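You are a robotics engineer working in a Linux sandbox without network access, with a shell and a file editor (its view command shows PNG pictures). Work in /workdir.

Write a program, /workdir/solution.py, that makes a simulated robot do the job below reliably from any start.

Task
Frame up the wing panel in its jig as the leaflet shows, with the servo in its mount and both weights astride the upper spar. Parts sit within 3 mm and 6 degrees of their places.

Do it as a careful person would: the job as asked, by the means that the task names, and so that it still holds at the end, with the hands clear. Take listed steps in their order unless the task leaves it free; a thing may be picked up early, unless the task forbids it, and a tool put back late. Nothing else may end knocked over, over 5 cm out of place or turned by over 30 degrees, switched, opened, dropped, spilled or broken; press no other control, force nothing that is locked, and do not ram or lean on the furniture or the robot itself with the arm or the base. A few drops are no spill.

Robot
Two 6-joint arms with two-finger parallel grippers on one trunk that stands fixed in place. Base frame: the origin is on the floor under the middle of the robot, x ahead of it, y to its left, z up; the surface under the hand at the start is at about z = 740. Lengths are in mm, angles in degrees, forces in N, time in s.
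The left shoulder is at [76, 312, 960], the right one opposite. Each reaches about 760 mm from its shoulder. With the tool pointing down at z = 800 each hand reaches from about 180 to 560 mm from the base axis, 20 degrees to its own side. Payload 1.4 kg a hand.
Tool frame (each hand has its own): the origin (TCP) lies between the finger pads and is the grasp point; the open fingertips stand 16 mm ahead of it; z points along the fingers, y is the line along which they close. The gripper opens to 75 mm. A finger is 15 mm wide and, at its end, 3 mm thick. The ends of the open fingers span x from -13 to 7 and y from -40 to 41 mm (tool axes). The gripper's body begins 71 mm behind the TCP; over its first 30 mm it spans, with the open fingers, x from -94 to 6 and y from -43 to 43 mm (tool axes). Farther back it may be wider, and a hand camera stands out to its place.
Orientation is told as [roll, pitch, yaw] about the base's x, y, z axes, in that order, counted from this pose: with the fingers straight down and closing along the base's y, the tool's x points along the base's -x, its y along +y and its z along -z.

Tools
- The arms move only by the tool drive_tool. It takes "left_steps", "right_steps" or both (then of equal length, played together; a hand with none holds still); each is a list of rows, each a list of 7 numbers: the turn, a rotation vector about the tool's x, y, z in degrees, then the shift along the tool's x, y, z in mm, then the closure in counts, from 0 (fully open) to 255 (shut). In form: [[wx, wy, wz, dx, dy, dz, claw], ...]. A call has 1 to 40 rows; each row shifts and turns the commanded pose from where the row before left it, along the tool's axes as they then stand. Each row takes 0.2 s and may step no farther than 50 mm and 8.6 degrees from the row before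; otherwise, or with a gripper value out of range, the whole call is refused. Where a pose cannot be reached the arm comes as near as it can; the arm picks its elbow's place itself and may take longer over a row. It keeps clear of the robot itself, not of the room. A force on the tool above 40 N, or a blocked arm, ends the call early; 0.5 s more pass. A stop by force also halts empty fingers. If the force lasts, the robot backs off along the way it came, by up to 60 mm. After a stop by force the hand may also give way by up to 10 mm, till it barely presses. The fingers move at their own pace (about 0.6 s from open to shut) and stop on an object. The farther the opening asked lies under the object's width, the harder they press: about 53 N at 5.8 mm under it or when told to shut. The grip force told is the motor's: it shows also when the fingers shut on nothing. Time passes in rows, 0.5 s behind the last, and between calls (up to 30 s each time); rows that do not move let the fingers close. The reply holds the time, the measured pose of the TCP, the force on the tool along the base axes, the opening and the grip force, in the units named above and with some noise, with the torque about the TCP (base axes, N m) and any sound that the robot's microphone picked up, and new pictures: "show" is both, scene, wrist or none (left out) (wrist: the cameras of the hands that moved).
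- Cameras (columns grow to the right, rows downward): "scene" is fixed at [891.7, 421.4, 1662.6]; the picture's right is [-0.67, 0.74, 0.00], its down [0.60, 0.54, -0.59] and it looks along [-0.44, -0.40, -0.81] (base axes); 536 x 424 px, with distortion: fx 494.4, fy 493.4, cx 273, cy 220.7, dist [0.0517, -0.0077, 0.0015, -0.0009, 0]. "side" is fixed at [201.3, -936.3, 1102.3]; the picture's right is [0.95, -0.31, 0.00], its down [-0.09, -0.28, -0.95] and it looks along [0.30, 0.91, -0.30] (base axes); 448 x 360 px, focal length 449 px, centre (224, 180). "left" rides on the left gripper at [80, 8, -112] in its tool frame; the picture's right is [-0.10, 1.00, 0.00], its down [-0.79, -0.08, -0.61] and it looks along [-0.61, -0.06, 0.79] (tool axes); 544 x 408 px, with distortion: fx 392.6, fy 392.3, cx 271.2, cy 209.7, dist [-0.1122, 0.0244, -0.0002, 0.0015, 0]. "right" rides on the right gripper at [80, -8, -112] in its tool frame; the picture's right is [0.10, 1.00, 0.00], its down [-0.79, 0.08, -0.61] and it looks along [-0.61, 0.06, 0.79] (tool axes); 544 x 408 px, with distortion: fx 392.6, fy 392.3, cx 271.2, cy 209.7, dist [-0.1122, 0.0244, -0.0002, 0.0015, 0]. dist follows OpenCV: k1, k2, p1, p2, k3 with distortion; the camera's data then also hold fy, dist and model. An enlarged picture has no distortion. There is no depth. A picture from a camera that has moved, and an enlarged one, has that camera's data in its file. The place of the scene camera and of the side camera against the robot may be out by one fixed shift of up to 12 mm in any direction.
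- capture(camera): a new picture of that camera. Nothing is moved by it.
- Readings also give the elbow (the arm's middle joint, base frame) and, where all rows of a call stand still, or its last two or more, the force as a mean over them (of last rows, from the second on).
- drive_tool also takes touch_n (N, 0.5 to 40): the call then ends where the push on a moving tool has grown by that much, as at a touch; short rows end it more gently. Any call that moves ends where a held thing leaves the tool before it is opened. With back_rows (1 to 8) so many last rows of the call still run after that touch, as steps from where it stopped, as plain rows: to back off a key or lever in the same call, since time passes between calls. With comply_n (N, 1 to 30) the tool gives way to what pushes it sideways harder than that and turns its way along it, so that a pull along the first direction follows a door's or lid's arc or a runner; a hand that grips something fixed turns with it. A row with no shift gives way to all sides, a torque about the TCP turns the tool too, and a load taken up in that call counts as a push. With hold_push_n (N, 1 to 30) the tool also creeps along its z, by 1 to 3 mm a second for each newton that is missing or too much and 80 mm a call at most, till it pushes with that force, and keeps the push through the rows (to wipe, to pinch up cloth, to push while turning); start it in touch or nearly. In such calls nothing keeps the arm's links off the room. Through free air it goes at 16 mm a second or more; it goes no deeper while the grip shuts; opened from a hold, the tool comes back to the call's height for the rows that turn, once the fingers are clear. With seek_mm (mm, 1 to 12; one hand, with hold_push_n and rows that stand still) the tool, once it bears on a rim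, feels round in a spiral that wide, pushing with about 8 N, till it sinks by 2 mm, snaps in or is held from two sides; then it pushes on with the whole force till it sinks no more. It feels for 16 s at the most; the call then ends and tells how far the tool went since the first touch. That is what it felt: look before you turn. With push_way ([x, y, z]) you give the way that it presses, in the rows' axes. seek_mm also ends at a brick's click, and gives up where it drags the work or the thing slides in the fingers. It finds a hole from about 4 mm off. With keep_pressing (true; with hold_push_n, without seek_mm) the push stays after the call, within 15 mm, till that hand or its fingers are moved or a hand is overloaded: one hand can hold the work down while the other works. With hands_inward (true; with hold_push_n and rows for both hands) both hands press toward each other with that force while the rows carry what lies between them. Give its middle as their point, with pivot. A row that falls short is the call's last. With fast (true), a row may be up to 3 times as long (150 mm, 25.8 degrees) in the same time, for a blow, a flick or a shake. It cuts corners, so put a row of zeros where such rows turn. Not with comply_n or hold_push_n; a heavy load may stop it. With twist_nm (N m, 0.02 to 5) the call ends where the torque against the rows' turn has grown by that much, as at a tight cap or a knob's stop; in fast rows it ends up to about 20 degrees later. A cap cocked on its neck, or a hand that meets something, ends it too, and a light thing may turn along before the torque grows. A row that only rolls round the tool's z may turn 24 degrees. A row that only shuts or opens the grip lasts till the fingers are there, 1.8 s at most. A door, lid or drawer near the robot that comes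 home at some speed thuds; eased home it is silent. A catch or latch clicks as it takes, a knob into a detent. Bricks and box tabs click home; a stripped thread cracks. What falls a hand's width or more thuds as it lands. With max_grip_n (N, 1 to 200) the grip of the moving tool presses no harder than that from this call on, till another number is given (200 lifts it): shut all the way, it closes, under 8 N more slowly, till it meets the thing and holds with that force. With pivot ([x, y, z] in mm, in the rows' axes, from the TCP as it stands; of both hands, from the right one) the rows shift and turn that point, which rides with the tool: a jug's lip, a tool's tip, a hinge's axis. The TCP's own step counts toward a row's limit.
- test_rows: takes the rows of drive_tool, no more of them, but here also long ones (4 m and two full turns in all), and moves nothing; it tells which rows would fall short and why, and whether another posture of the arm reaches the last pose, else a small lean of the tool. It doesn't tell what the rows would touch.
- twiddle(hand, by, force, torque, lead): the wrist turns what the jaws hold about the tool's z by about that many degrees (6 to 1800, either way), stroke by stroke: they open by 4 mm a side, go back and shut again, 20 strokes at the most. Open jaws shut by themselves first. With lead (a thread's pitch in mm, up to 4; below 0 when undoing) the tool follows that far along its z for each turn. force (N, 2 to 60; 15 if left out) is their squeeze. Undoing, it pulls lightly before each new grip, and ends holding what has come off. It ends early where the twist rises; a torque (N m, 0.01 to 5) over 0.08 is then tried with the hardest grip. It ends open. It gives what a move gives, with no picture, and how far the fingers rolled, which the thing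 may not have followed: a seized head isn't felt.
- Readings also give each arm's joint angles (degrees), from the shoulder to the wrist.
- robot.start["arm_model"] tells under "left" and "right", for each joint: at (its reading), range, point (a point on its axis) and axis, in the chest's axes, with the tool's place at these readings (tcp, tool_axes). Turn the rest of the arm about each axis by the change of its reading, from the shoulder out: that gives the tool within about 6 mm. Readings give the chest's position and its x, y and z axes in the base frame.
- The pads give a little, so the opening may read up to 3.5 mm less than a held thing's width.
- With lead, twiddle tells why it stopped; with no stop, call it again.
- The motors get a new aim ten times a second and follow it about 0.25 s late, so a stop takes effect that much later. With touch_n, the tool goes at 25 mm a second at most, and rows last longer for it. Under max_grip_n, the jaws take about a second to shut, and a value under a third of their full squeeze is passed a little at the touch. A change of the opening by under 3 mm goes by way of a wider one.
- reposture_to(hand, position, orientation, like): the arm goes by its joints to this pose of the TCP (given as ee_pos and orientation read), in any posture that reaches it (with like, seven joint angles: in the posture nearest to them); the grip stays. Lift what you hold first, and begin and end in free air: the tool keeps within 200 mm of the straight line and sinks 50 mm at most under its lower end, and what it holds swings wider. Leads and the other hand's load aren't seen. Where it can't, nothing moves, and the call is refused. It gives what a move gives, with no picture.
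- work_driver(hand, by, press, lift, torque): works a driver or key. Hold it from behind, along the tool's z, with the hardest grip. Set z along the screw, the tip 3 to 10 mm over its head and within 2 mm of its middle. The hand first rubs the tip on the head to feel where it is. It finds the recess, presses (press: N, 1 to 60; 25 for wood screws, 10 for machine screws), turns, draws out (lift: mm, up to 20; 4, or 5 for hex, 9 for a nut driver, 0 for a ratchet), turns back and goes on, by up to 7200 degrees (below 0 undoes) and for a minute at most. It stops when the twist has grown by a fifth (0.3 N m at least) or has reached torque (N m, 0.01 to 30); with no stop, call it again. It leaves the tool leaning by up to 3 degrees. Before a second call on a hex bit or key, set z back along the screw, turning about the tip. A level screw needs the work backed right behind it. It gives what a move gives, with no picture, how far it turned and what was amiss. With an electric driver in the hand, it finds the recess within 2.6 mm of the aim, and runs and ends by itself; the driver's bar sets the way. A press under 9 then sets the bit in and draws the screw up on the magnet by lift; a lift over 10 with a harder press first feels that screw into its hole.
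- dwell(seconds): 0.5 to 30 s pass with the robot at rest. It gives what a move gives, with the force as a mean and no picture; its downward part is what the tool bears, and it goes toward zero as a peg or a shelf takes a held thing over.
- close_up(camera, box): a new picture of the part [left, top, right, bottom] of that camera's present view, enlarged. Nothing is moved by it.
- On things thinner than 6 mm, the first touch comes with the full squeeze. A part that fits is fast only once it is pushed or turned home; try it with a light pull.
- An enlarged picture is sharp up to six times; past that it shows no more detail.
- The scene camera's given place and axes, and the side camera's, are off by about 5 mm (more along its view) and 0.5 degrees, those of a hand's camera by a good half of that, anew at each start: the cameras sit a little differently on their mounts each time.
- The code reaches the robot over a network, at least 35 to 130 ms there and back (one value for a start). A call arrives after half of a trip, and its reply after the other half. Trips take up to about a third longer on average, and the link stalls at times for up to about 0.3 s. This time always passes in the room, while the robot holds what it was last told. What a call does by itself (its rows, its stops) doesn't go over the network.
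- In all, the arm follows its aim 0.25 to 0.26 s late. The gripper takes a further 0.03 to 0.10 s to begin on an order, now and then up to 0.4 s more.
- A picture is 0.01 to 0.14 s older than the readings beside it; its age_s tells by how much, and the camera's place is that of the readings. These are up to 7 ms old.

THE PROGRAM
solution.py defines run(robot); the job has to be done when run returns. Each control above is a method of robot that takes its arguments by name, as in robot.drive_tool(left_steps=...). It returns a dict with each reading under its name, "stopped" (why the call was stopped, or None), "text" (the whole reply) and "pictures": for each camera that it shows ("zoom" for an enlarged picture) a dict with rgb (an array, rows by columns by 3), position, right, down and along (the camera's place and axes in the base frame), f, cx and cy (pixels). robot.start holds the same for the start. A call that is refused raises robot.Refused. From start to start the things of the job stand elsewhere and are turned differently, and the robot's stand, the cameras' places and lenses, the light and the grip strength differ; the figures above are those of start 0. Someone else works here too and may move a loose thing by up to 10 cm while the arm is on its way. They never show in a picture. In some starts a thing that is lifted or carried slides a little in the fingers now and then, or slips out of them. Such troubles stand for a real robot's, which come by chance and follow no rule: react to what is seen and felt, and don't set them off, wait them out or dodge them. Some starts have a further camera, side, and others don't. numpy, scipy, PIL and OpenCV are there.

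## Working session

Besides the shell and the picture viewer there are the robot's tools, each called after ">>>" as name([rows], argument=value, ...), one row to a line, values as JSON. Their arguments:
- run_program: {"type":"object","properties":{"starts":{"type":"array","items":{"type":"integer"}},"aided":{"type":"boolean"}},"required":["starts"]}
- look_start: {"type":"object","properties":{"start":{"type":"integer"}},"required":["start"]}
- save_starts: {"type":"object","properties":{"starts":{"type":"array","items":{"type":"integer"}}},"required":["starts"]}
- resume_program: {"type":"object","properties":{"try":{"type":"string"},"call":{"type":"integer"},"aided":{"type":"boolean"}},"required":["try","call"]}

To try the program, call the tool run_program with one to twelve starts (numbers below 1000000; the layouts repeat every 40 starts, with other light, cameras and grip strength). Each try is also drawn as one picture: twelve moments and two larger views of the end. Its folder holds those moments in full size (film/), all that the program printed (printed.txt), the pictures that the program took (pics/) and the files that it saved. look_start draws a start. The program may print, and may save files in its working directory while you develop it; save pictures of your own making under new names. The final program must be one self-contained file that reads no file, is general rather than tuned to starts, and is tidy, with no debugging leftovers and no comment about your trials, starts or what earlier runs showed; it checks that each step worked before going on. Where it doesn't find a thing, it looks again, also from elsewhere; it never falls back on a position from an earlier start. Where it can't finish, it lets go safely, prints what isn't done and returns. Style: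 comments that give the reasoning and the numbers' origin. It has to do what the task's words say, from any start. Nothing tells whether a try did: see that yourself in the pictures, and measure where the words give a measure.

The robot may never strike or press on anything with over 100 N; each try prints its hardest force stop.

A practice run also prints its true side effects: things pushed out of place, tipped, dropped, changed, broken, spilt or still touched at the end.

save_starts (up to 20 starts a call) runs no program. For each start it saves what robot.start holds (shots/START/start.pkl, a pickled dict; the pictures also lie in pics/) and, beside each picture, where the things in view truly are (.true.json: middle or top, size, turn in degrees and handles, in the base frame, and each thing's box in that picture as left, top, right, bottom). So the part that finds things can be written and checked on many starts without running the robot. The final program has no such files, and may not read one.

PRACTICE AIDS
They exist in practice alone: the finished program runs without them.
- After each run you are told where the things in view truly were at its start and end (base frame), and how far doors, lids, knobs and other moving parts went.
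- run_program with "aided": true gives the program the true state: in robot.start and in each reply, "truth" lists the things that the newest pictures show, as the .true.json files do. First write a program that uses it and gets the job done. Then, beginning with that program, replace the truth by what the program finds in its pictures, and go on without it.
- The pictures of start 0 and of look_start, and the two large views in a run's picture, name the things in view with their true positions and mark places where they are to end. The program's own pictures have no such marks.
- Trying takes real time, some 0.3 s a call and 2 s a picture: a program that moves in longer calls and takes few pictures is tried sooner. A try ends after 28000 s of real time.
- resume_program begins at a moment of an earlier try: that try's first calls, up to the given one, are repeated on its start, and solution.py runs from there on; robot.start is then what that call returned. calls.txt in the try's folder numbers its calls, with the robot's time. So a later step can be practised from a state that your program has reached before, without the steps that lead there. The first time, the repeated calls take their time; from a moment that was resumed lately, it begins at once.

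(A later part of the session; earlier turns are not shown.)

```bash
cd /workdir; cat src/00_head* src/10_geometry* src/40_chain* src/50_arm*
```

```text
"""Frames up a model wing panel in its jig, in the order of the leaflet."""
from itertools import product

import cv2
import numpy as np
from scipy.optimize import linear_sum_assignment
from scipy.spatial.transform import Rotation


# ======================================================================================
# Poses.  A pose is a 4x4 matrix in mm; a twist is (turn vector in rad, shift in mm).
# ======================================================================================

DEG = np.pi / 180
UP = np.array([0., 0., 1.])
TOOL_DOWN = np.diag([-1., 1., -1.])      # the tool's axes at orientation [0, 0, 0]


def pose(R=None, p=(0, 0, 0)):
    T = np.eye(4)
    if R is not None:
        T[:3, :3] = R
    T[:3, 3] = p
    return T


def at(x=0., y=0., z=0., roll=0., pitch=0., yaw=0.):
    return pose(Rotation.from_euler('xyz', [roll, pitch, yaw], degrees=True).as_matrix(), (x, y, z))


def inv(T):
    return pose(T[:3, :3].T, -T[:3, :3].T @ T[:3, 3])


def apply(T, points):
    return np.asarray(points, float) @ T[:3, :3].T + T[:3, 3]


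def turn(vector):
    return cv2.Rodrigues(np.asarray(vector, float))[0]


def turn_vector(R):
    return Rotation.from_matrix(R).as_rotvec()


def from_twist(t):
    return pose(turn(t[:3]), t[3:])


def to_twist(T):
    return np.r_[turn_vector(T[:3, :3]), T[:3, 3]]


def cross_matrix(v):
    return np.array([[0, -v[2], v[1]], [v[2], 0, -v[0]], [-v[1], v[0], 0]])


def adjoint(T):
    """Carries a twist from the frame T into the frame that T is given in."""
    A = np.zeros((6, 6))
    A[:3, :3] = A[3:, 3:] = T[:3, :3]
    A[3:, :3] = cross_matrix(T[:3, 3]) @ T[:3, :3]
    return A


def spread(degrees, mm):
    """Covariance of a twist from its standard deviations (one number, or one per axis)."""
    return np.diag(np.r_[np.ones(3) * degrees * DEG, np.ones(3) * mm] ** 2)


def carried(T, cov):
    A = adjoint(T)
    return A @ cov @ A.T


def shifted(T, by):
    return pose(T[:3, :3], T[:3, 3] + by)


def swung(T, point, vector):
    """The pose turned about a point by a turn vector."""
    return at(*point) @ pose(turn(vector)) @ at(*-point) @ T


def heading(T):
    return np.degrees(np.arctan2(T[1, 0], T[0, 0]))


def tilt(T):
    return np.degrees(np.arccos(np.clip(T[2, 2], -1, 1)))


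def long_axis(points):
    """The level direction in which points spread most."""
    return np.r_[np.linalg.svd(points[:, :2] - points[:, :2].mean(0), full_matrices=False)[2][0], 0]


def gap(A, B):
    """Distance (mm) and angle (degrees) between two poses."""
    t = to_twist(inv(A) @ B)
    return np.linalg.norm(t[3:]), np.degrees(np.linalg.norm(t[:3]))

# ======================================================================================
# Kinematics, and a filter that learns where the hands truly are from pictures of the jig.
# ======================================================================================

JOINTS = [0, 1, 3, 4, 5, 6]              # the readings' third entry is no joint


class Chain:
    """An arm's kinematics in the base frame, from robot.start['arm_model']; angles in degrees."""

    MASSES = np.array([1.5, 1., .5, .4, .7])      # kg, upper arm to gripper; only ratios matter

    def __init__(self, model, chest):
        self.zero = np.array(model['at'])[JOINTS]
        self.low, self.high = np.array(model['range'])[JOINTS].T
        self.points = np.array(model['point'])[JOINTS] + chest
        self.axes = np.array(model['axis'])[JOINTS]
        self.axes /= np.linalg.norm(self.axes, axis=1, keepdims=True)
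        self.tool = pose(Rotation.from_matrix(np.array(model['tool_axes']).T).as_matrix(), model['tcp'] + chest)

    def forward(self, q):
        """The tool's pose, and a point on and the direction of each joint's axis."""
        R, p = np.eye(3), np.zeros(3)
        points, axes = np.zeros((6, 3)), np.zeros((6, 3))
        for i, (point, axis) in enumerate(zip(self.points, self.axes)):
            points[i], axes[i] = R @ point + p, R @ axis
            R = R @ turn(axis * (q[i] - self.zero[i]) * DEG)
            p = points[i] - R @ point
        return pose(R, p) @ self.tool, points, axes

    def pose(self, q):
        return self.forward(q)[0]

    def jacobian(self, q):
        """The tool's pose and its twist (in its own frame) per degree of each joint."""
        T, points, axes = self.forward(q)
        R = T[:3, :3]
        return T, np.vstack([(axes @ R).T, (np.cross(axes, T[:3, 3] - points) @ R).T]) * DEG

    def torques(self, q):
        """Gravity's torque on each joint in N m; the joints give way in proportion to it."""
        T, points, axes = self.forward(q)
        middles = np.vstack([(points[1:4] + points[2:5]) / 2, points[5], apply(T, (-44, 0, -95))])
        torques = np.zeros(6)
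        for j in range(1, 5):
            moment = self.MASSES[j - 1:] @ (middles[j - 1:] - points[j])
            torques[j] = (axes[j, 1] * moment[0] - axes[j, 0] * moment[1]) * 9.81e-3
        return torques

    def guess(self, T):
        """An elbow-up posture that faces the pose, to start the solver from."""
        q = np.array([self.zero[0], 30., 85., 60., 90., 0.])
        wrist = apply(T, (-44, 0, -165)) - self.points[0]
        now = self.points[3] - self.points[0]
        q[0] += self.axes[0, 2] * np.degrees(np.arctan2(wrist[1], wrist[0]) - np.arctan2(now[1], now[0]))
        left = self.pose(q)[:3, :3].T @ T[:3, :3]
        sense = (self.tool[:3, :3].T @ self.axes[5])[2]
        q[5] = np.sign(sense) * np.degrees(np.arctan2(left[1, 0] - left[0, 1], left[0, 0] + left[1, 1]))
        return q

    def solve(self, T, q=None):
        """The joints that come nearest to a pose, and how far off (mm) that leaves the tool."""
        q = self.guess(T) if q is None else np.array(q, float)
        lever = np.array([200., 200., 200., 1., 1., 1.])
        for _ in range(25):
            now, J = self.jacobian(q)
            miss, J = to_twist(inv(now) @ T) * lever, J * lever[:, None]
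            if np.linalg.norm(miss) < .005:
                break
            step = np.linalg.solve(J.T @ J + .002 * np.eye(6), J.T @ miss)
            q = np.clip(q + step * min(1, 20 / max(abs(step).max(), 1e-9)), self.low, self.high)
            q[2] = max(q[2], 18)           # the elbow is straight at 14 degrees
        return q, np.linalg.norm(miss)

    def ease(self, q):
        """Degrees left to the nearest joint limit or to a nearly straight elbow."""
        return min((q - self.low).min(), (self.high - q).min(), (q[2] - 28) / 2)


class Calibration:
    """Kalman filter for the jig's place and each arm's errors.

    true joint = reading + offset + flex * gravity torque + slack.  Slack stands for play and
    whatever else the model lacks: it is forgotten as the joints move on.  The camera sits on
    the hand with an error of its own.
    """

    OFFSET, FLEX, SLACK, MOUNT = (np.arange(6) + 6 * k for k in range(4))
    SLACK_DEGREES = np.array([.15, .15, .2, .2, .12, .12])

    def __init__(self):
        self.jig = at(470, -85, 766)       # in the base frame; the search begins in the middle of the arms' reach
        self.first = {'left': 6, 'right': 30}
        # Sizes of the errors: from the robot's description; flex in degrees per N m, as fitted.
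        arm = np.r_[1.5, 1.5, 2., 2., 2., 2.5, 1e-3, .1, .15, .4, .6, 1e-3, self.SLACK_DEGREES,
                    [.35 * DEG] * 3, [2.] * 3]
        self.cov = np.diag(np.r_[.05 * DEG, .05 * DEG, 3 * DEG, 50, 60, 2, arm, arm] ** 2)
        self.state = np.zeros(54)
        for first in self.first.values():
            self.state[first + self.FLEX] = 0, .05, .4, .45, .8, 0

    def part(self, side, which):
        return self.state[self.first[side] + which]

    def true_joints(self, side, chain, q):
        return (q + self.part(side, self.OFFSET) + self.part(side, self.SLACK)
                + self.part(side, self.FLEX) * chain.torques(q))

    def drift(self, side, travel):
        """Lets the slack fade after the joints have moved by so many degrees."""
        i = self.first[side] + self.SLACK
        keep = np.exp(-travel / 25 - .25 * min(travel, 1.))
        self.state[i] *= keep
        self.cov[i] *= keep
        self.cov[:, i] *= keep
        self.cov[i, i] += (1 - keep ** 2) * self.SLACK_DEGREES ** 2

    def camera(self, side, chain, mount, q):
        """The camera's pose in the jig's frame, and its twist per unit of the state."""
        tool, J = chain.jacobian(self.true_joints(side, chain, q))
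        mount = mount @ from_twist(self.part(side, self.MOUNT))
        T, J = inv(self.jig) @ tool @ mount, adjoint(inv(mount)) @ J
        H, first = np.zeros((6, 54)), self.first[side]
        H[:, :6] = -adjoint(inv(T))
        H[:, first + self.OFFSET] = H[:, first + self.SLACK] = J
        H[:, first + self.FLEX] = J * chain.torques(q)
        H[:, first + self.MOUNT] = np.eye(6)
        return T, H

    def update(self, H, miss, information):
        """Takes in a measured twist; its information matrix may be singular."""
        gain = self.cov @ H.T @ np.linalg.solve(np.eye(6) + information @ H @ self.cov @ H.T, information)
        self.state += gain @ miss
        self.cov -= gain @ H @ self.cov
        self.cov = (self.cov + self.cov.T) / 2
        self.jig = self.jig @ from_twist(self.state[:6])
        self.state[:6] = 0


# ======================================================================================
# Moving.  Friction acts joint by joint, so the arms are steered in joint space.
# ======================================================================================

SAFE_Z = 60.                             # 15 mm over the tallest thing in the finished panel


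class Trouble(Exception):
    """A step did not go as planned."""


class Missing(Trouble):
    """A step cannot be done, so trying again is no use."""


class Unreachable(Trouble):
    """A pose is out of reach; nothing has moved."""


class Arm:
    """One arm.  Poses given to it are true poses of the tool in the jig's frame."""

    LAG = np.array([.12, .5, .25, .25, .2, .12])   # degrees by which friction makes a joint trail its aim
    STIFFNESS = np.array([80., 80., 80., 10., 10., 10.]) * DEG      # N m a degree, from pressing on the bench

    def __init__(self, robot, side, calibration):
        start = robot.start
        self.robot, self.side, self.calibration = robot, side, calibration
        self.sign = 1 if side == 'left' else -1      # of y on this arm's side
        self.chain = Chain(start['arm_model'][side], np.array([0., 0., start['chest position'][2]]).round())
        self.q = np.array(start[side + '_joint angles'])[JOINTS]
        self.aim = self.note(start)        # the commanded pose, from which the next row steps
        self.aimed = self.q.copy()
        self.leads = np.array([-self.LAG, self.LAG])      # of the aim over each joint, falling and rising
        self.lens = start['pictures'][side]
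        self.mount = inv(self.aim) @ View(self.lens).told
        self.claw, self.load, self.move, self.parked = 0, None, None, False

    def note(self, reply):
        read = at(*reply[self.side + '_ee_pos'], *reply[self.side + '_orientation']) @ pose(TOOL_DOWN)
        q = self.chain.solve(read, np.array(reply[self.side + '_joint angles'])[JOINTS])[0]
        self.calibration.drift(self.side, abs(q - self.q).max())
        self.q, self.opening = q, reply[self.side + '_gripper_width']
        return read

    def tool(self, q=None):
        q = self.calibration.true_joints(self.side, self.chain, self.q if q is None else q)
        return inv(self.calibration.jig) @ self.chain.pose(q)

    def camera_mount(self):
        return self.mount @ from_twist(self.calibration.part(self.side, Calibration.MOUNT))

    def joints_for(self, T, near=None):
        """The readings at which the tool truly has this pose, or None if it is out of reach."""
        q, miss = self.chain.solve(self.calibration.jig @ T, near)
        if miss > .2:
            return None
        reading = q
        for _ in range(2):
            reading = reading + q - self.calibration.true_joints(self.side, self.chain, reading)
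        return reading

    def ease(self, T):
        """Degrees to spare at this pose; below zero if it is out of reach, or by the wall or the parked arm."""
        place = apply(self.calibration.jig, T[:3, 3])
        barred = (np.linalg.norm(place - self.chain.points[1]) > 740 or apply(T, BODY_POINTS)[:, 1].max() > TABLE_Y[1] - 15
                  or T[1, 3] * self.sign < -250)
        q = None if barred else self.joints_for(T)
        return -9. if q is None else self.chain.ease(q)

    def headroom(self, T, floor=SAFE_Z, load=None):
        """By how much the hand and its load pass over the floor, the robot's chest and the leaflet."""
        points = apply(T, HAND_OUTLINE if load is None else np.vstack([HAND_OUTLINE, load]))
        in_base = apply(self.calibration.jig, points)
        over_chest = np.where(in_base[:, 0] < CHEST_FRONT + 12, in_base[:, 2] - CHEST_TOP - 15, 1e3)
        over_leaflet = np.where(abs(points[:, 1]) < 250, points[:, 2] - TABLE_Z - 2.4 * (points[:, 0] - 185), 1e3)
        return min(points[:, 2].min() - floor, over_chest.min(), over_leaflet.min())

    def raised(self, T):
        """The pose, lifted as far as it needs for travelling with the present load."""
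        load = None if self.load is None else apply(self.load.T, self.load.kind.outline)
        return shifted(T, UP * max(0, -self.headroom(T, load=load)))

    def play(self, aims, claw=None, **options):
        """Drives through joint aims, one row each; claw: one count, or one for each aim."""
        self.parked, rows = False, []
        for q, self.claw in zip(aims, np.broadcast_to(self.claw if claw is None else claw, len(aims))):
            T = self.chain.pose(q)
            distance, angle = gap(self.aim, T)
            for left in range(int(max(distance / 48, angle / 8)) + 1, 0, -1):      # a row's limits
                step = to_twist(inv(self.aim) @ T) / left
                turn_by, shift = (step[:3] / DEG).round(2), step[3:].round(1)      # the robot takes no finer steps
                self.aim = self.aim @ pose(turn(turn_by * DEG), shift)
                rows.append([*turn_by.tolist(), *shift.tolist(), int(self.claw)])
        self.aimed = np.array(aims[-1])
        for first in range(0, len(rows), 40):
            reply = self.robot.drive_tool(**{self.side + '_steps': rows[first:first + 40]}, **options)
            read = self.note(reply)
            if reply['stopped'] or first + 40 >= len(rows) and gap(read, self.aim)[0] > 35:
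                # The rest was not played: the command now stands about where the tool is.
                self.aim, self.aimed = read, self.q.copy()
                raise Trouble(f'the {self.side} arm stopped short: {reply["stopped"]}')

    def strain(self, q, force):
        """Degrees by which the aims must lie beyond the joints to bear the load and push with a force (N).

        The wrist is far softer than the arm, so merely aiming deeper would also push sideways.
        """
        T, J = self.chain.jacobian(q)
        force = force + UP * 9.81 * (self.load.kind.kg if self.load else 0)
        return force @ T[:3, :3] @ (J[3:] - cross_matrix(FINGERTIP[:3, 3]) @ J[:3]) / DEG / 1e3 / self.STIFFNESS

    def follow(self, path, claw=None, free=True, forces=None):
        """Plays a path with each joint's aim led by its friction lag; in free air it learns these leads."""
        aims, where, turned = [], self.q.copy(), self.q.copy()
        lead, sense = np.clip(self.aimed - self.q - self.strain(self.q, 0), *self.leads), np.zeros(6)
        for q, force in zip(path, np.zeros(len(path)) if forces is None else forces):
            moves = abs(q - where) > .05
            turned = np.where(moves & (np.sign(q - where) != sense), where, turned)
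            sense, where = np.where(moves, np.sign(q - where), sense), np.where(moves, q, where)
            lead = np.choose(sense.astype(int) + 1, (self.leads[0], lead, self.leads[1]))
            aims.append(where + lead + self.strain(q, force))
        self.play(aims, claw)
        if free:                           # a stop scatters by 0.15 degrees, so each one counts for a fifth
            miss = np.clip(where - self.q, -.5, .5) * (abs(where - turned) > .3)
            self.leads += miss * np.where(np.array([[-1], [1]]) == sense, .2, .07)
            self.leads.sort(0)

    def line(self, start, T, pace):
        """Joints from the start joints along a straight line to a pose; pace: mm a row."""
        A, path = self.tool(start), [start]
        twist, rows = to_twist(inv(A) @ T), int(gap(A, T)[0] / pace) + 1
        for share in np.arange(1, rows + 1) / rows:
            path.append(self.joints_for(A @ from_twist(twist * share), path[-1]))
            if path[-1] is None:
                raise Unreachable(f'the {self.side} arm cannot reach {T[:3, 3].round()}')
        return path[1:]

    def crossing(self, start, goal, pace):
        """Joints for the way between two raised postures.

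        The tool turns as the joints do, which keeps them in range.  Its point goes in a straight
        line, under an arch where the hand or its load needs one.
        """
        A, B = self.tool(start), self.tool(goal)
        distance, angle = gap(A, B)
        rows = int(np.ceil(max(distance / pace, max(angle, abs(goal - start).max()) / 5) * 1.5 + .5))
        shares = .5 - .5 * np.cos(np.pi * np.arange(1, rows) / rows)
        joints = [start + (goal - start) * share for share in shares]
        poses = [pose(self.tool(q)[:3, :3], A[:3, 3] + (B - A)[:3, 3] * share) for q, share in zip(joints, shares)]
        lifts = [self.raised(T)[2, 3] - T[2, 3] for T in poses]
        arch = [max(lift - 15 * abs(i - k) for k, lift in enumerate(lifts)) for i in range(len(lifts))]
        on_line = [self.joints_for(shifted(T, UP * lift), q) for T, lift, q in zip(poses, arch, joints)]
        return [q if found is None else found for q, found in zip(joints, on_line)] + [goal]

    def travel(self, T, opening=None):
        """Straight up, across, and straight down to the pose."""
        top = self.joints_for(self.raised(T))
        if top is None:
            raise Unreachable(f'the {self.side} arm cannot reach {T[:3, 3].round()}')
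        here = self.tool()
        lift = self.raised(here)[2, 3] - here[2, 3]
        path = self.line(self.q, shifted(here, min(lift, 12) * UP), 3)      # gently out of a clip or from between parts
        path += self.line(path[-1], self.raised(here), 12) if lift > 12 else []
        clear = len(path)                  # the fingers change their opening only from here on
        path += self.crossing(path[-1], top, 40 if self.load is None else 30)
        path += self.line(top, shifted(T, 4 * UP), 10) if self.raised(T)[2, 3] > T[2, 3] + 4 else []
        path += self.line(path[-1], T, 2.1)
        self.follow(path, [self.claw] * clear + [self.claw_for(opening)] * (len(path) - clear))

    def slide(self, T, pace=3., opening=None, free=True):
        """A short, straight and slow move."""
        self.follow(self.line(self.q, T, pace), self.claw_for(opening), free)

    def back_off(self):
        self.follow(self.route([shifted(self.tool(), 15 * UP), shifted(self.tool(), 30 * UP)], 4))

    def route(self, poses, pace):
        """Joints along straight lines through poses."""
        path = [self.q]
        for T in poses:
            path += self.line(path[-1], T, pace)
        return path[1:]

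    def claw_for(self, opening):
        """The gripper's counts for an opening, as measured; None keeps it as it is."""
        if opening is None:
            return self.claw
        return int(round(np.interp(opening, (0, 12.3, 28, 51.1, 75), (255, 215, 160, 80, 0))))

    def rest(self, claw, **options):
        """Moves the fingers only.  With each aim in the middle of its friction band, the hand does not creep."""
        self.play([self.q + self.leads.mean(0)] * 3, claw, **options)

    def grip(self):
        """25 N holds a weight ten times over and spares the balsa."""
        try:
            self.rest(255, max_grip_n=25)
        except Trouble:                    # the first touch on a thin part is hard, and may stop the fingers
            self.rest(255, max_grip_n=25)

    def release(self, opening):
        self.load = None
        self.rest(self.claw_for(opening))
        if self.opening > opening + 2:     # the fingers swing wide at first, and may have shut on a clip
            self.rest(self.claw_for(self.opening + 6))

    def park(self):
        """Out of the other arm's way, with the camera looking between the open fingers at the jig from the side."""
        if not self.parked:
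            self.travel(at(-150, 400 * self.sign, 170, 0, -40, -43 * self.sign) @ pose(TOOL_DOWN),
                        75 if self.load is None else None)
            self.parked = True
```

```bash
cd /workdir; cat src/20_vision* src/30_models*
```

```text
# ======================================================================================
# Seeing.  Every thing is a polyhedron.  It is drawn at its expected pose, the picture is
# searched across each drawn edge for a step of the expected colours, and the pose is
# moved until drawn and found edges agree.
# ======================================================================================

# Per paint: warmth = log(red / blue) and log brightness of a face turned upward.  Only
# their differences across an edge are used, so exposure and colour cast drop out.
PAINTS = dict(unknown=(0., 0.), plate=(-.15, -.45), mat=(-.05, -.1), blue=(-.9, -.45), spruce=(.6, .2),
              balsa=(.4, .35), brown=(.85, -.4), orange=(1.4, -.2), red=(1.2, -.45), brass=(1.2, .1),
              black=(0., -1.3), white=(0., .35), robot=(0., -1.4))
PAINT = {name: i for i, name in enumerate(PAINTS)}
PAINT_LOOK = np.array(list(PAINTS.values()))


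class Solid:
    """Corners, faces (corner lists, anticlockwise from outside) and a paint for each face."""

    rounding = 0.                          # mm by which rounded edges draw its outline in
    gloss = 0.                             # what an edge of unexpected colours counts for: faces may mirror the lamps

    def __init__(self, corners, faces, paints):
        self.corners, self.faces, self.paints = np.array(corners, float), faces, np.array(paints)
        normals, edges, waiting = [], [], {}
        for i, face in enumerate(faces):
            p = self.corners[face]
            n = np.cross(p - p[0], np.roll(p, -1, 0) - p[0]).sum(0)
            normals.append(n / max(np.linalg.norm(n), 1e-9))
            for a, b in zip(face, face[1:] + face[:1]):
                if (b, a) in waiting:
                    edges.append((a, b, i, waiting.pop((b, a))))
                else:
                    waiting[a, b] = i
        self.normals, self.edges = np.array(normals), np.array(edges)
        self.anchors = self.corners[[face[0] for face in faces]]
        longest = max(map(len, faces))
        self.padded = np.array([face + face[:1] * (longest - len(face)) for face in faces])

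    def edge_points(self, spacing):
        return np.vstack([np.linspace(a, b, int(np.linalg.norm(b - a) / spacing) + 2)
                          for a, b in self.corners[self.edges[:, :2]]])


def prism(outline, axis, low, high, paint):
    """An outline in the two other axes (in x, y, z order), drawn out along the given axis."""
    outline = np.array(outline, float)
    x, y = outline.T
    if (x @ np.roll(y, -1) > y @ np.roll(x, -1)) == (axis == 1):
        outline = outline[::-1]
    n = len(outline)
    corners = np.vstack([np.insert(outline, axis, end, 1) for end in (low, high)])
    faces = [list(range(n))[::-1], list(range(n, 2 * n))]
    faces += [[i, (i + 1) % n, (i + 1) % n + n, i + n] for i in range(n)]
    return Solid(corners, faces, [PAINT[paint]] * len(faces))


def loft(rings, paint):
    """A solid through a row of outlines that have the same number of corners."""
    n, corners = len(rings[0]), np.vstack(rings)
    faces = [list(range(n))[::-1], list(range(len(corners) - n, len(corners)))]
    faces += [[k + i, k + (i + 1) % n, k + (i + 1) % n + n, k + i + n]
              for k in range(0, len(corners) - n, n) for i in range(n)]
    solid = Solid(corners, faces, [PAINT[paint]] * len(faces))
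    outward = solid.normals[0] @ (corners[0] - corners.mean(0)) > 0
    return solid if outward else Solid(corners, [face[::-1] for face in faces], solid.paints)


def box(x, y, z, paint):
    return prism([(x[0], y[0]), (x[1], y[0]), (x[1], y[1]), (x[0], y[1])], 2, *z, paint)


def union(solids):
    corners, faces, paints = [], [], []
    for s in solids:
        faces += [[i + len(corners) for i in face] for face in s.faces]
        corners += list(s.corners)
        paints += list(s.paints)
    return Solid(corners, faces, paints)


def moved(solid, T):
    return Solid(apply(T, solid.corners), solid.faces, solid.paints)


class View:
    """An enlarged picture (those have no distortion) with its camera's data."""

    def __init__(self, picture):
        self.rgb = picture['rgb'].astype(np.float32)
        self.f, self.centre = picture['f'], np.array([picture['cx'], picture['cy']])
        self.height, self.width = self.rgb.shape[:2]
        axes = np.array([picture['right'], picture['down'], picture['along']]).T
        self.told = pose(Rotation.from_matrix(axes).as_matrix(), picture['position'])
        self.smooth = cv2.GaussianBlur(self.rgb, (0, 0), .7)
        self.white = max(np.percentile(self.smooth[::2, ::2].max(2), 99.8), 200)      # the level of glare

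    def resized(self, size, scale, middle):
        """A blank square view that is scaled about a pixel of this one."""
        cx, cy = (self.centre - middle) * scale + size // 2
        return View(dict(rgb=np.zeros((size, size, 3)), f=self.f * scale, cx=cx, cy=cy, position=self.told[:3, 3],
                         right=self.told[:3, 0], down=self.told[:3, 1], along=self.told[:3, 2]))

    def project(self, points):
        """Pixels of points in the camera's frame."""
        return points[..., :2] / np.maximum(points[..., 2:], 1e-3) * self.f + self.centre

    def rays(self, pixels):
        flat = (np.asarray(pixels, float) - self.centre) / self.f
        return np.concatenate([flat, np.ones_like(flat[..., :1])], -1)

    def hues(self):
        """log(red / green), log(blue / green) and brightness, with the grey surroundings made neutral."""
        rgb = self.smooth + 12
        hues = np.log(rgb[..., ::2] / rgb[..., 1:2])
        some, grey = hues[::4, ::4][rgb[::4, ::4, 1] > 70], np.zeros(2)
        for _ in range(4):
            weight = np.exp(-((some - grey) ** 2).sum(1) / .03)
            grey = weight @ some / (weight.sum() + 1e-9)
        return hues[..., 0] - grey[0], hues[..., 1] - grey[1], self.smooth.mean(2)

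    def colours(self, pixels):
        pixels = pixels.astype(np.float32)
        return cv2.remap(self.smooth, pixels[..., 0], pixels[..., 1], cv2.INTER_CUBIC,
                         borderMode=cv2.BORDER_REPLICATE)


def warmth_and_light(rgb):
    rgb = np.maximum(rgb, 0) + 12          # the offset keeps the grain of dark pixels out
    return np.stack([np.log(rgb[..., 0] / rgb[..., 2]), np.log(rgb.mean(-1))], -1)


def clip_near(p, near=15.):
    """The part of a polygon that lies in front of the camera."""
    kept = []
    for a, b in zip(p, np.roll(p, -1, 0)):
        if a[2] >= near:
            kept.append(a)
        if (a[2] >= near) != (b[2] >= near):
            kept.append(a + (b - a) * (near - a[2]) / (b[2] - a[2]))
    return np.array(kept)


class Drawing:
    """Depth-buffer drawing of (solid, pose in the camera's frame) pairs, over a backdrop if one is given."""

    def __init__(self, view, things, up, backdrop=None):
        shape, self.view, self.up = (view.height, view.width), view, up
        if backdrop is None:
            self.nearness, self.face = np.zeros(shape, np.float32), np.zeros(shape, np.int32)     # nearness: 1 / depth
            looks, paints = [np.zeros((1, 2))], [[PAINT['unknown']]]
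        else:
            self.nearness, self.face = backdrop.nearness.copy(), backdrop.face.copy()
            looks, paints = [backdrop.looks], [backdrop.paints]
        columns = ((np.arange(view.width) - view.centre[0]) / view.f).astype(np.float32)
        rows = ((np.arange(view.height) - view.centre[1]) / view.f).astype(np.float32)[:, None]
        first = self.first = len(looks[0])      # faces from this number on are not the backdrop's
        for solid, T in things:
            corners, normals = apply(T, solid.corners), solid.normals @ T[:3, :3].T
            offsets = (apply(T, solid.anchors) * normals).sum(1)
            pixels = view.project(corners)
            spans = pixels[solid.padded]
            in_view = (spans.max(1) > 0).all(1) & (spans.min(1) < shape[::-1]).all(1)
            for i in np.flatnonzero((offsets < -1e-3) & in_view):
                face = solid.faces[i]
                outline = pixels[face]
                if corners[face, 2].min() < 15:
                    cut = clip_near(corners[face])
                    if len(cut) < 3:
                        continue
                    outline = view.project(cut)
                x0, y0 = np.maximum(outline.min(0), 0).astype(int)
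                x1, y1 = np.minimum(outline.max(0) + 2, shape[::-1]).astype(int)
                if x1 <= x0 or y1 <= y0:
                    continue
                inside = np.zeros((y1 - y0, x1 - x0), np.uint8)
                cv2.fillPoly(inside, [np.round((outline - (x0, y0)) * 8).astype(np.int32)], 1, shift=3)
                a, b, c = normals[i] / offsets[i]
                nearness = np.minimum(a * columns[x0:x1] + (b * rows[y0:y1] + c),
                                      1 / max(corners[face, 2].min(), 15))
                front = (inside > 0) & (nearness > self.nearness[y0:y1, x0:x1])
                self.nearness[y0:y1, x0:x1][front] = nearness[front]
                self.face[y0:y1, x0:x1][front] = first + i
            look = PAINT_LOOK[solid.paints].copy()
            look[:, 1] -= .55 * (1 - np.maximum(normals @ up, 0))     # upright faces get less light
            looks.append(look)
            paints.append(solid.paints)
            first += len(look)
        self.looks, self.paints = np.concatenate(looks), np.concatenate(paints)
        self.paint = self.paints[self.face]


class Edges:
    """Points on a solid's visible edges, each with the colour steps found across it."""

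    CANDIDATES = 3

    def __init__(self, view, drawing, solid, T, reach=0, spacing=5, margin=5):
        self.view, self.T = view, T
        self.sample(view, drawing, solid, T, spacing, margin)
        if reach and len(self.points):
            self.search(view, int(np.ceil(reach)), solid.gloss)
            self.offset += (self.outward * solid.rounding * view.f / self.points[:, 2])[:, None]

    def sample(self, view, drawing, solid, T, spacing, margin):
        corners, normals = apply(T, solid.corners), solid.normals @ T[:3, :3].T
        facing = (apply(T, solid.anchors) * normals).sum(1) < 0
        e = solid.edges[facing[solid.edges[:, 2]] | facing[solid.edges[:, 3]]]
        a, b = corners[e[:, 0]], corners[e[:, 1]]
        depth = np.maximum((a[:, 2] + b[:, 2]) / 2, 60)
        length = np.minimum(np.linalg.norm(b - a, axis=1) * view.f / depth,
                            np.linalg.norm(view.project(b) - view.project(a), axis=1))
        count = np.where(length > 4, np.maximum(length // spacing, 1), 0).astype(int)
        which = np.repeat(np.arange(len(e)), count)
        share = (np.arange(len(which)) - np.repeat(np.cumsum(count) - count, count) + 1) / (count[which] + 1)
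        points = a[which] + (b - a)[which] * share[:, None]
        pixels = view.project(points)
        along = view.project(points + (b - a)[which] * 1e-3) - pixels
        along /= np.maximum(np.linalg.norm(along, axis=1, keepdims=True), 1e-12)
        across = along[:, ::-1] * (-1, 1)
        keep = (points[:, 2] > 20) & (pixels > 5).all(1) & (pixels < (view.width - 6, view.height - 6)).all(1)
        keep = np.flatnonzero(keep)
        sides = [tuple(np.round(pixels[keep] + across[keep] * s).astype(int).T[::-1]) for s in (-1.8, 0, 1.8)]
        in_front = 1 / np.maximum(drawing.nearness[sides[1]], 1e-9) > points[keep, 2] * (1 - 4 / view.f) - .5
        by_robot = grown(drawing.paint == PAINT['robot'], margin)
        step = drawing.looks[drawing.face[sides[2]]] - drawing.looks[drawing.face[sides[0]]]
        step /= (.25, .6)                  # how much each of the two varies within one paint
        good = in_front & (np.linalg.norm(step, axis=1) > .75) & ~by_robot[sides[1]]
        keep = keep[good]
        own = [(drawing.face[side] >= drawing.first) * 1. for side in sides[::2]]
        self.step, self.edge, self.outward = step[good], which[keep], (own[0] - own[1])[good]
        self.points, self.pixels, self.across = points[keep], pixels[keep], across[keep]

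    def search(self, view, reach, gloss):
        def contrast(change):
            return np.hypot(1.5 * (change[..., 0] - change[..., 2]), .7 * change.mean(2))

        offsets = np.arange(-reach - 3, reach + 4)
        line = self.pixels[:, None] + self.across[:, None] * offsets[:, None]
        sideways = self.across[:, None, ::-1] * (-1, 1)
        lines = [view.colours(line + sideways * s) for s in (-1.2, 0, 1.2)]
        rgb = sum(lines) / 3
        look = warmth_and_light(rgb) / (.25, .6)
        found = look[:, 5:-1] - look[:, 1:-5]
        match = (found * self.step[:, None]).sum(2) / (self.step ** 2).sum(1)[:, None]
        blown = np.clip((rgb.max(2) / view.white - .9) / .06, 0, 1)      # glare takes the warmth out of pale wood
        match += .5 * np.maximum((blown[:, 5:-1] - blown[:, 1:-5]) * np.clip(2 * self.step[:, 1:], -1, 1), 0)
        strength = contrast(rgb[:, 3:-1] - rgb[:, 1:-3])
        before, here, after = strength[:, :-2], strength[:, 1:-1], strength[:, 2:]
        inside = ((line[:, 3:-3] > 2) & (line[:, 3:-3] < (view.width - 3, view.height - 3))).all(2)
        expected = np.clip((match - .15) / .4, 0, 1) * np.clip(here / 14, 0, 1)
        parallel = np.clip((here - 2 * contrast(lines[2] - lines[0])[:, 3:-3] - 6) / 12, 0, 1)
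        score = ((here >= before) & (here > after) & inside) * np.maximum(expected, gloss * parallel)
        peak = offsets[3:-3] + .5 * (before - after) / np.minimum(before - 2 * here + after, -1e-6)
        best = np.argsort(-score + 1e-3 * abs(offsets[3:-3]), 1)[:, :self.CANDIDATES]
        self.score = np.take_along_axis(score, best, 1)
        self.offset = np.where(self.score > 0, np.take_along_axis(peak, best, 1), 1e3)

    def jacobian(self):
        """Pixels across each edge for a twist of the solid in its own frame."""
        p, n = self.points, self.across
        g = np.c_[n, -(n * p[:, :2]).sum(1) / p[:, 2]] * (self.view.f / p[:, 2:])
        return np.c_[np.cross(p, g), g] @ adjoint(self.T)

    def noise(self, found):
        """Covariance (pixels) of the found offsets.

        Errors along one edge go together, most of all where a corner is rounded between two faces.
        Bright faces bleed into dark ones, and the model may be a little too thick or thin: without
        these two, a thin part's width would pass for its distance.
        """
        edge, outward, darkward = self.edge[found], self.outward[found], np.sign(self.step[found, 1])
        per_mm = self.view.f / self.points[found, 2]
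        along_edge = np.hypot(.2, np.where(outward == 0, .25, .06) * per_mm)
        return (.45 ** 2 * np.eye(len(edge)) + np.outer(along_edge, along_edge) * (edge == edge[:, None])
                + .25 ** 2 * np.outer(darkward, darkward) + .08 ** 2 * np.outer(outward * per_mm, outward * per_mm))

    def weigh(self, moves, blur):
        """For expected moves across the edges: each point's weight, found offset and likelihood."""
        near = self.score * np.exp(-.5 * np.minimum(((self.offset - moves[..., None]) / blur) ** 2, 60))
        total = near.sum(-1)
        offset = (near * self.offset).sum(-1) / np.maximum(total, 1e-12)
        return total / (total + .15), offset, np.log1p(near.max(-1) / .15)


class Sighting:
    """A fitted pose, the covariance of its twist, and the share and count of edge points found."""

    def __init__(self, T, cov, share=0., count=0, information=None):
        self.T, self.cov, self.share, self.count = T, cov, share, count
        self.information = np.zeros((6, 6)) if information is None else information

    def good(self, share=.5, count=25):
        return self.share >= share and self.count >= count

    def merit(self, miss=1):
        """Edge points found, less so much for each one missed."""
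        return self.count * (1 + miss - miss / max(self.share, .05))


def track(backdrop, solid, T, cov):
    """Fits the pose (in the camera's frame) of a solid expected at T with twist covariance cov.

    The backdrop is the drawing of all else that is in view.
    """
    view, expected, stiffness, reach = backdrop.view, T, np.linalg.inv(cov), None
    result = Sighting(T, cov)
    for stage in range(3):
        drawing = Drawing(view, [(solid, T)], backdrop.up, backdrop)
        if reach is None:
            edges = Edges(view, drawing, solid, T)
            if len(edges.points) < 8:
                return result
            J = edges.jacobian()
            reach = np.clip(2.8 * np.sqrt(np.percentile(((J @ cov) * J).sum(1), 90)), 4, 45)
        edges = Edges(view, drawing, solid, T, reach)
        if len(edges.points) < 8:
            return result
        J, prior = edges.jacobian(), to_twist(inv(T) @ expected)
        # While it searches, all the points together count as 60 independent ones at most.
        worth = min(.5, 60 / len(J))
        twists = np.zeros((1, 6))
        if reach > 5:                      # a wide search has false minima: start from many poses
            draws = np.random.default_rng(0).normal(size=(int(4 * reach), 6))
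            twists = np.vstack([twists, draws @ np.linalg.cholesky(cov).T * (1.2 if stage == 0 else .1)])
        pairs = (J[:, :, None] * J[:, None]).reshape(-1, 36)
        for blur in np.geomspace(np.clip(reach / 4, 1.5, 7), .7, 9):
            weight, offset, fit = edges.weigh(twists @ J.T, blur)
            weight = weight * worth / (.6 * blur) ** 2
            information = (weight @ pairs).reshape(-1, 6, 6)
            twists = np.linalg.solve(information + stiffness,
                                     ((weight * offset) @ J + stiffness @ prior)[..., None])[..., 0]
            if len(twists) > 8:
                merit = fit.sum(1) * worth - .5 * (((twists - prior) @ stiffness) * (twists - prior)).sum(1)
                twists = twists[np.argsort(-merit)[:max(8, int(.6 * len(twists)))]]
        weight, offset, fit = edges.weigh(twists @ J.T, 1.)
        merit = fit.sum(1) * worth - .5 * (((twists - prior) @ stiffness) * (twists - prior)).sum(1)
        best = np.argmax(merit)
        found = weight[best] > .5
        trust = np.linalg.solve(edges.noise(found), J[found]).T
        information = trust @ J[found]
        twist = np.linalg.solve(information + stiffness, trust @ offset[best, found] + stiffness @ prior)
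        T, move = T @ from_twist(twist), abs(J @ twist).max()
        result = Sighting(T, np.linalg.inv(information + stiffness), found.mean(), found.sum(), information)
        result.edges, result.found = edges, found
        if move < 1.5:
            break
        reach = np.clip(move / 3, 4, 8)
    return result


def grown(mask, pixels):
    return cv2.dilate(mask.astype(np.uint8), np.ones((2 * pixels + 1, 2 * pixels + 1))) > 0


def blobs(mask, smallest):
    """The pixels (column, row) of each connected patch of a mask."""
    count, labels, stats, _ = cv2.connectedComponentsWithStats(mask.astype(np.uint8))
    return [np.argwhere(labels == i)[:, ::-1] for i in range(1, count) if stats[i, cv2.CC_STAT_AREA] >= smallest]


def edge_maps(look):
    """For each of 8 directions, how clearly the (warmth, light) picture steps that way at each pixel."""
    dx, dy = (cv2.Sobel((look / (.25, .6)).astype(np.float32), -1, *way) / 4 for way in ((1, 0), (0, 1)))
    doubled = ((dx + 1j * dy) ** 2).sum(2)      # doubling the angle drops the step's sign
    size = np.sqrt(abs(doubled))
    return np.array([np.clip(size / .6, 0, 1) * np.maximum(np.cos(np.angle(doubled) - k * np.pi / 4), 0) ** 2
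                     for k in range(8)], np.float32)


def sweep(backdrop, solid, poses, coloured):
    """Slides the solid across the picture from each of some poses that share a middle: a coarse but wide search.

    Gives (score, pose) pairs.  Edges count unless the backdrop explains them, and so do coloured pixels inside.
    """
    view, middle = backdrop.view, apply(poses[0], (solid.corners.min(0) + solid.corners.max(0)) / 2)
    half, reach, per_mm = 40, 45, 1.3      # pixels of the reduced picture: room for the solid, and for sliding it
    scale, centre, size = per_mm * middle[2] / view.f, view.project(middle), 2 * (half + reach) + 1

    def reduced(image):
        image = cv2.GaussianBlur(image.astype(np.float32), (0, 0), .4 / scale)
        return cv2.warpAffine(image, np.c_[np.eye(2) * scale, half + reach - centre * scale], (size, size),
                              borderMode=cv2.BORDER_REPLICATE)

    seen, known = edge_maps(warmth_and_light(reduced(view.rgb))), edge_maps(reduced(backdrop.looks[backdrop.face]))
    maps = [cv2.GaussianBlur(cv2.dilate(new * (1 - .7 * cv2.dilate(old, np.ones((7, 7)))), np.ones((3, 3))), (0, 0), .8)
            for new, old in zip(seen, known)]
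    windows = np.lib.stride_tricks.sliding_window_view(np.array(maps + [reduced(coloured)]), (2 * reach + 1,) * 2, (1, 2))
    small, scored = view.resized(2 * half + 1, scale, centre), []
    for T in poses:
        drawing = Drawing(small, [(solid, T)], backdrop.up)
        edges = Edges(small, drawing, solid, T, spacing=3)
        way = np.round(np.arctan2(edges.across[:, 1], edges.across[:, 0]) / np.pi * 8).astype(int) % 8
        column, row = edges.pixels.round().astype(int).T
        score = (windows[way, row, column] - .55).sum(0)
        row, column = 5 * np.array(np.nonzero(drawing.face[::5, ::5]))
        score += .5 * (windows[8, row, column] - .3).sum(0)
        best = np.array(np.unravel_index(score.argmax(), score.shape)[::-1]) - reach
        scored.append((score.max(), shifted(T, np.r_[best / per_mm, 0])))
    return scored


def match_spots(view, spots, points, T, cov):
    """Poses, best first, that lay a solid's points over spots in the picture: a coarse but wide search."""
    stiffness, blur = np.linalg.inv(cov), 7 * view.f / apply(T, points.mean(0))[2]     # 7 mm in pixels

    def pair(P, blur):
        misses = spots[:, None] - view.project(apply(P, points))
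        nearest = (misses ** 2).sum(2).argmin(1)
        misses = misses[np.arange(len(spots)), nearest]
        return nearest, misses, np.exp(-.5 * (misses ** 2).sum(1) / blur ** 2)

    draws = np.random.default_rng(0).normal(size=(1500, 6)) @ np.linalg.cholesky(cov).T
    starts = sorted((T @ from_twist(t) for t in draws), key=lambda P: -pair(P, 1.5 * blur)[2].sum())
    found = []
    for P in starts[:60]:
        for width in blur * np.geomspace(1.5, .5, 7):
            nearest, misses, weight = pair(P, width)
            p = apply(P, points[nearest])
            J = []
            for n in np.eye(2):
                g = np.c_[np.tile(n, (len(p), 1)), -(p[:, :2] @ n) / p[:, 2]] * (view.f / p[:, 2:])
                J.append(np.c_[np.cross(p, g), g] @ adjoint(P))
            J, weight, prior = np.vstack(J), np.tile(weight, 2) / width ** 2, to_twist(inv(P) @ T)
            P = P @ from_twist(np.linalg.solve((J.T * weight) @ J + stiffness,
                                               (J.T * weight) @ misses.T.ravel() + stiffness @ prior))
        found.append((pair(P, blur / 2)[2].sum() - .1 * prior @ stiffness @ prior, P))
    distinct = []
    for _, P in sorted(found, key=lambda item: -item[0]):
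        if all(gap(P, other)[0] > 15 for other in distinct):
            distinct.append(P)
    return distinct[:3]
# ======================================================================================
# Models, measured from close-ups.  The jig's frame has its origin on the plate under the
# middle of the fifth rib, x along the chord toward the trailing edge, y toward the root.
# Each part is drawn as it lies in the finished panel, with its origin on its underside.
# ======================================================================================

SLOTS = 152 - 38. * np.arange(9)         # y of the nine ribs, from the root
SPAR_X, CARBON_X = -25., (-55., 32.)
MAT_Z, TABLE_Z = -14., -26.
TABLE_X, TABLE_Y = (-240., 175.), (-680., 640.)      # up to the leaflet, and to the wall at the root end
RACK_X, RACK_SLOTS = 35., 201 + 28. * np.arange(9)     # the rack for ribs, on the mat beyond the root
LANE_X, LANE_Z, LANES = -35., -2., (-222., -259., -296., -333., -370., -414.)      # the rack for strips
HALF_SPAN, FENCE_TOP = 156., 26.


def clip(middle, inner, height):
    """The outlines of a clip's two jaws; their chamfers take a part that is up to 1.6 mm off."""
    jaw = (inner, 0), (inner + 5, 0), (inner + 5, height), (inner + 1.2, height), (inner, height - 2.5)
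    return [[(middle + s * across, z) for across, z in jaw] for s in (-1, 1)]


def rib_clips(y, paint):
    return [prism(jaw, 0, x - 6, x + 6, paint) for jaw in clip(y, 2.4, 7.6) for x in (-43, 55)]


def jig_solid():
    """The jig and the two racks that are fixed beside it."""
    pieces = [box((-102, 122), (-175, 175), (MAT_Z, 0), 'plate'), box((-90, 110), (164.7, 172), (0, .1), 'red')]
    pieces += [jaw for y in SLOTS for jaw in rib_clips(y, 'blue')]
    pieces += [prism(jaw, 1, y - 6, y + 6, 'blue') for jaw in clip(SPAR_X, 4.4, 5.5) for y in (133, -95)]
    for s in (-1, 1):
        pieces += [box(x, (95 * s - 12, 95 * s + 12), (0, 6), 'blue') for x in ((-93.8, -87.8), (101.8, 107.8))]
        fence = (156.8, 0), (164.7, 0), (164.7, FENCE_TOP), (158.9, FENCE_TOP), (156.8, 19)
        pieces.append(prism([(s * y, z) for y, z in fence], 0, -90, 110, 'spruce'))
        pieces.append(box((LANE_X + 100 * s - 6, LANE_X + 100 * s + 6), (-434, -205), (MAT_Z, LANE_Z), 'spruce'))
    pieces += [moved(jaw, at(RACK_X, 0, MAT_Z)) for y in RACK_SLOTS for jaw in rib_clips(y, 'spruce')]
    return union(pieces)


def mat_solid():
    mat = box((-200, 130), (-440, 450), (TABLE_Z, MAT_Z), 'brown')
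    mat.paints[1] = PAINT['mat']
    return mat


RIB_TOP = np.array([(-75, 12.8), (-67, 18.7), (-58.4, 21.7), (-51.6, 24.3), (-40, 27.1), (-29.4, 27.6),
                    (-20.6, 27.6), (-5, 27), (15, 23.7), (28.6, 20.4), (35.4, 18.8), (75, 7.8)])
NOTCH_FLOORS = {CARBON_X[0]: 17.2, SPAR_X: 20., CARBON_X[1]: 13.7}
RECESS_X, RECESS_FLOOR = 5., 18.         # the orange ribs' seat for the mount


def rib_height(x):
    return np.interp(x, *RIB_TOP.T)


def rib_solid(paint):
    """Every notch is 0.8 mm wider than what goes into it."""
    cuts = [(x, 4.4 if x == SPAR_X else 3.4, floor) for x, floor in NOTCH_FLOORS.items()]
    cuts += [(RECESS_X, 16.4, RECESS_FLOOR)] * (paint == 'orange')
    pieces = [[(x, z)] for x, z in RIB_TOP if all(abs(x - middle) > half + .1 for middle, half, _ in cuts)]
    for middle, half, floor in cuts:
        a, b = middle - half, middle + half
        pieces.append([(a, rib_height(a)), (a, floor), (b, floor), (b, rib_height(b))])
    under = [(75, 0), (SPAR_X + 4.4, 0), (SPAR_X + 4.4, 8.3), (SPAR_X - 4.4, 8.3), (SPAR_X - 4.4, 0), (-75, 0)]
    return prism(sum(sorted(pieces), []) + under, 1, -2, 2, paint)


def strip(outline, paint):
    return prism(outline, 1, -HALF_SPAN, HALF_SPAN, paint)


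def mount_solid():
    """A flange 32 x 42 x 3 on a body 32 x 33 x 8, with a hole 12.8 x 23.8."""
    side = [(-16.5, 0), (16.5, 0), (16.5, 8), (21, 8), (21, 11), (-21, 11), (-21, 8), (-16.5, 8)]
    end = [(11.9, 0), (16.5, 0), (16.5, 8), (21, 8), (21, 11), (11.9, 11)]
    return union([prism(side, 0, *x, 'red') for x in ((-16, -6.4), (6.4, 16))]
                 + [prism([(s * y, z) for y, z in end], 0, -6.4, 6.4, 'red') for s in (-1, 1)])


def servo_solid():
    """Body, two tabs, the label, and the hub toward -y with its white horn."""
    hub = [(5.5 * np.cos(a), 5.5 * np.sin(a) - 5.7) for a in np.arange(12) * 30 * DEG]
    return union([box((-6, 6), (-11.5, 11.5), (0, 22.3), 'black'), prism(hub, 2, 22.3, 25.5, 'black'),
                  box((-2, 2), (-8.1, 7.1), (25.5, 26.8), 'white'),
                  box((-6.05, -6), (-9.2, 9.2), (4, 10), 'spruce')]
                 + [box((-6, 6), y, (15.3, 16.8), 'black') for y in ((-16, -11.5), (11.5, 16))])


def weight_solid():
    outline = (-18, 0), (-5, 0), (-5, 10), (5, 10), (5, 0), (18, 0), (18, 26), (-18, 26)
    return prism(outline, 1, -13, 13, 'brass')


def fingers_solid(opening, paint='robot'):
    """The two fingers in the tool's frame: z, x from and to, and thickness, from the tip back."""
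    rings = (16, -8, 5, 2.9), (-15.5, -29.5, 8.5, 6.1), (-57, -47, 9, 23)
    return union([loft([[(x, s * (opening / 2 + y), z) for x, y in ((b, 0), (b, t), (a, .8 * t), (a, 0))]
                        for z, a, b, t in rings], paint) for s in (-1, 1)])


JIG, MAT = jig_solid(), mat_solid()
CLIPS = np.array([(x, y + s, 5) for y in SLOTS for x in (-43, 55) for s in (-5, 5)]
                 + [(SPAR_X + s, y, 4) for y in (133, -95) for s in (-7, 7)]
                 + [(x, y, 4) for x in (-91, 105) for y in (-95, 95)])      # middles of the blue pieces
CHEST_FRONT, CHEST_TOP = 155., 893.      # the plate that bears the shoulders, in the base frame
CHEST = box((-100, CHEST_FRONT + 15), (-465, 465), (825, CHEST_TOP + 5), 'robot')
WRIST = union([box((-50, 12), (-72, 72), (-100, -56), 'robot'), box((-94, -50), (-45, 45), (-100, -71), 'robot'),
               box((-80, -8), (-36, 36), (-270, -100), 'robot')])
FINGERTIP = at(-1.5, 0, 16)              # the middle of the fingers' ends in the tool's frame
FINGER_POINTS = fingers_solid(1e-3).edge_points(1.5)
BODY_POINTS = union([WRIST, box((70, 106), (-22, 22), (-141, -105), 'robot')]).edge_points(25)     # with the camera
HAND_OUTLINE = np.vstack([fingers_solid(40).corners, BODY_POINTS])
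```

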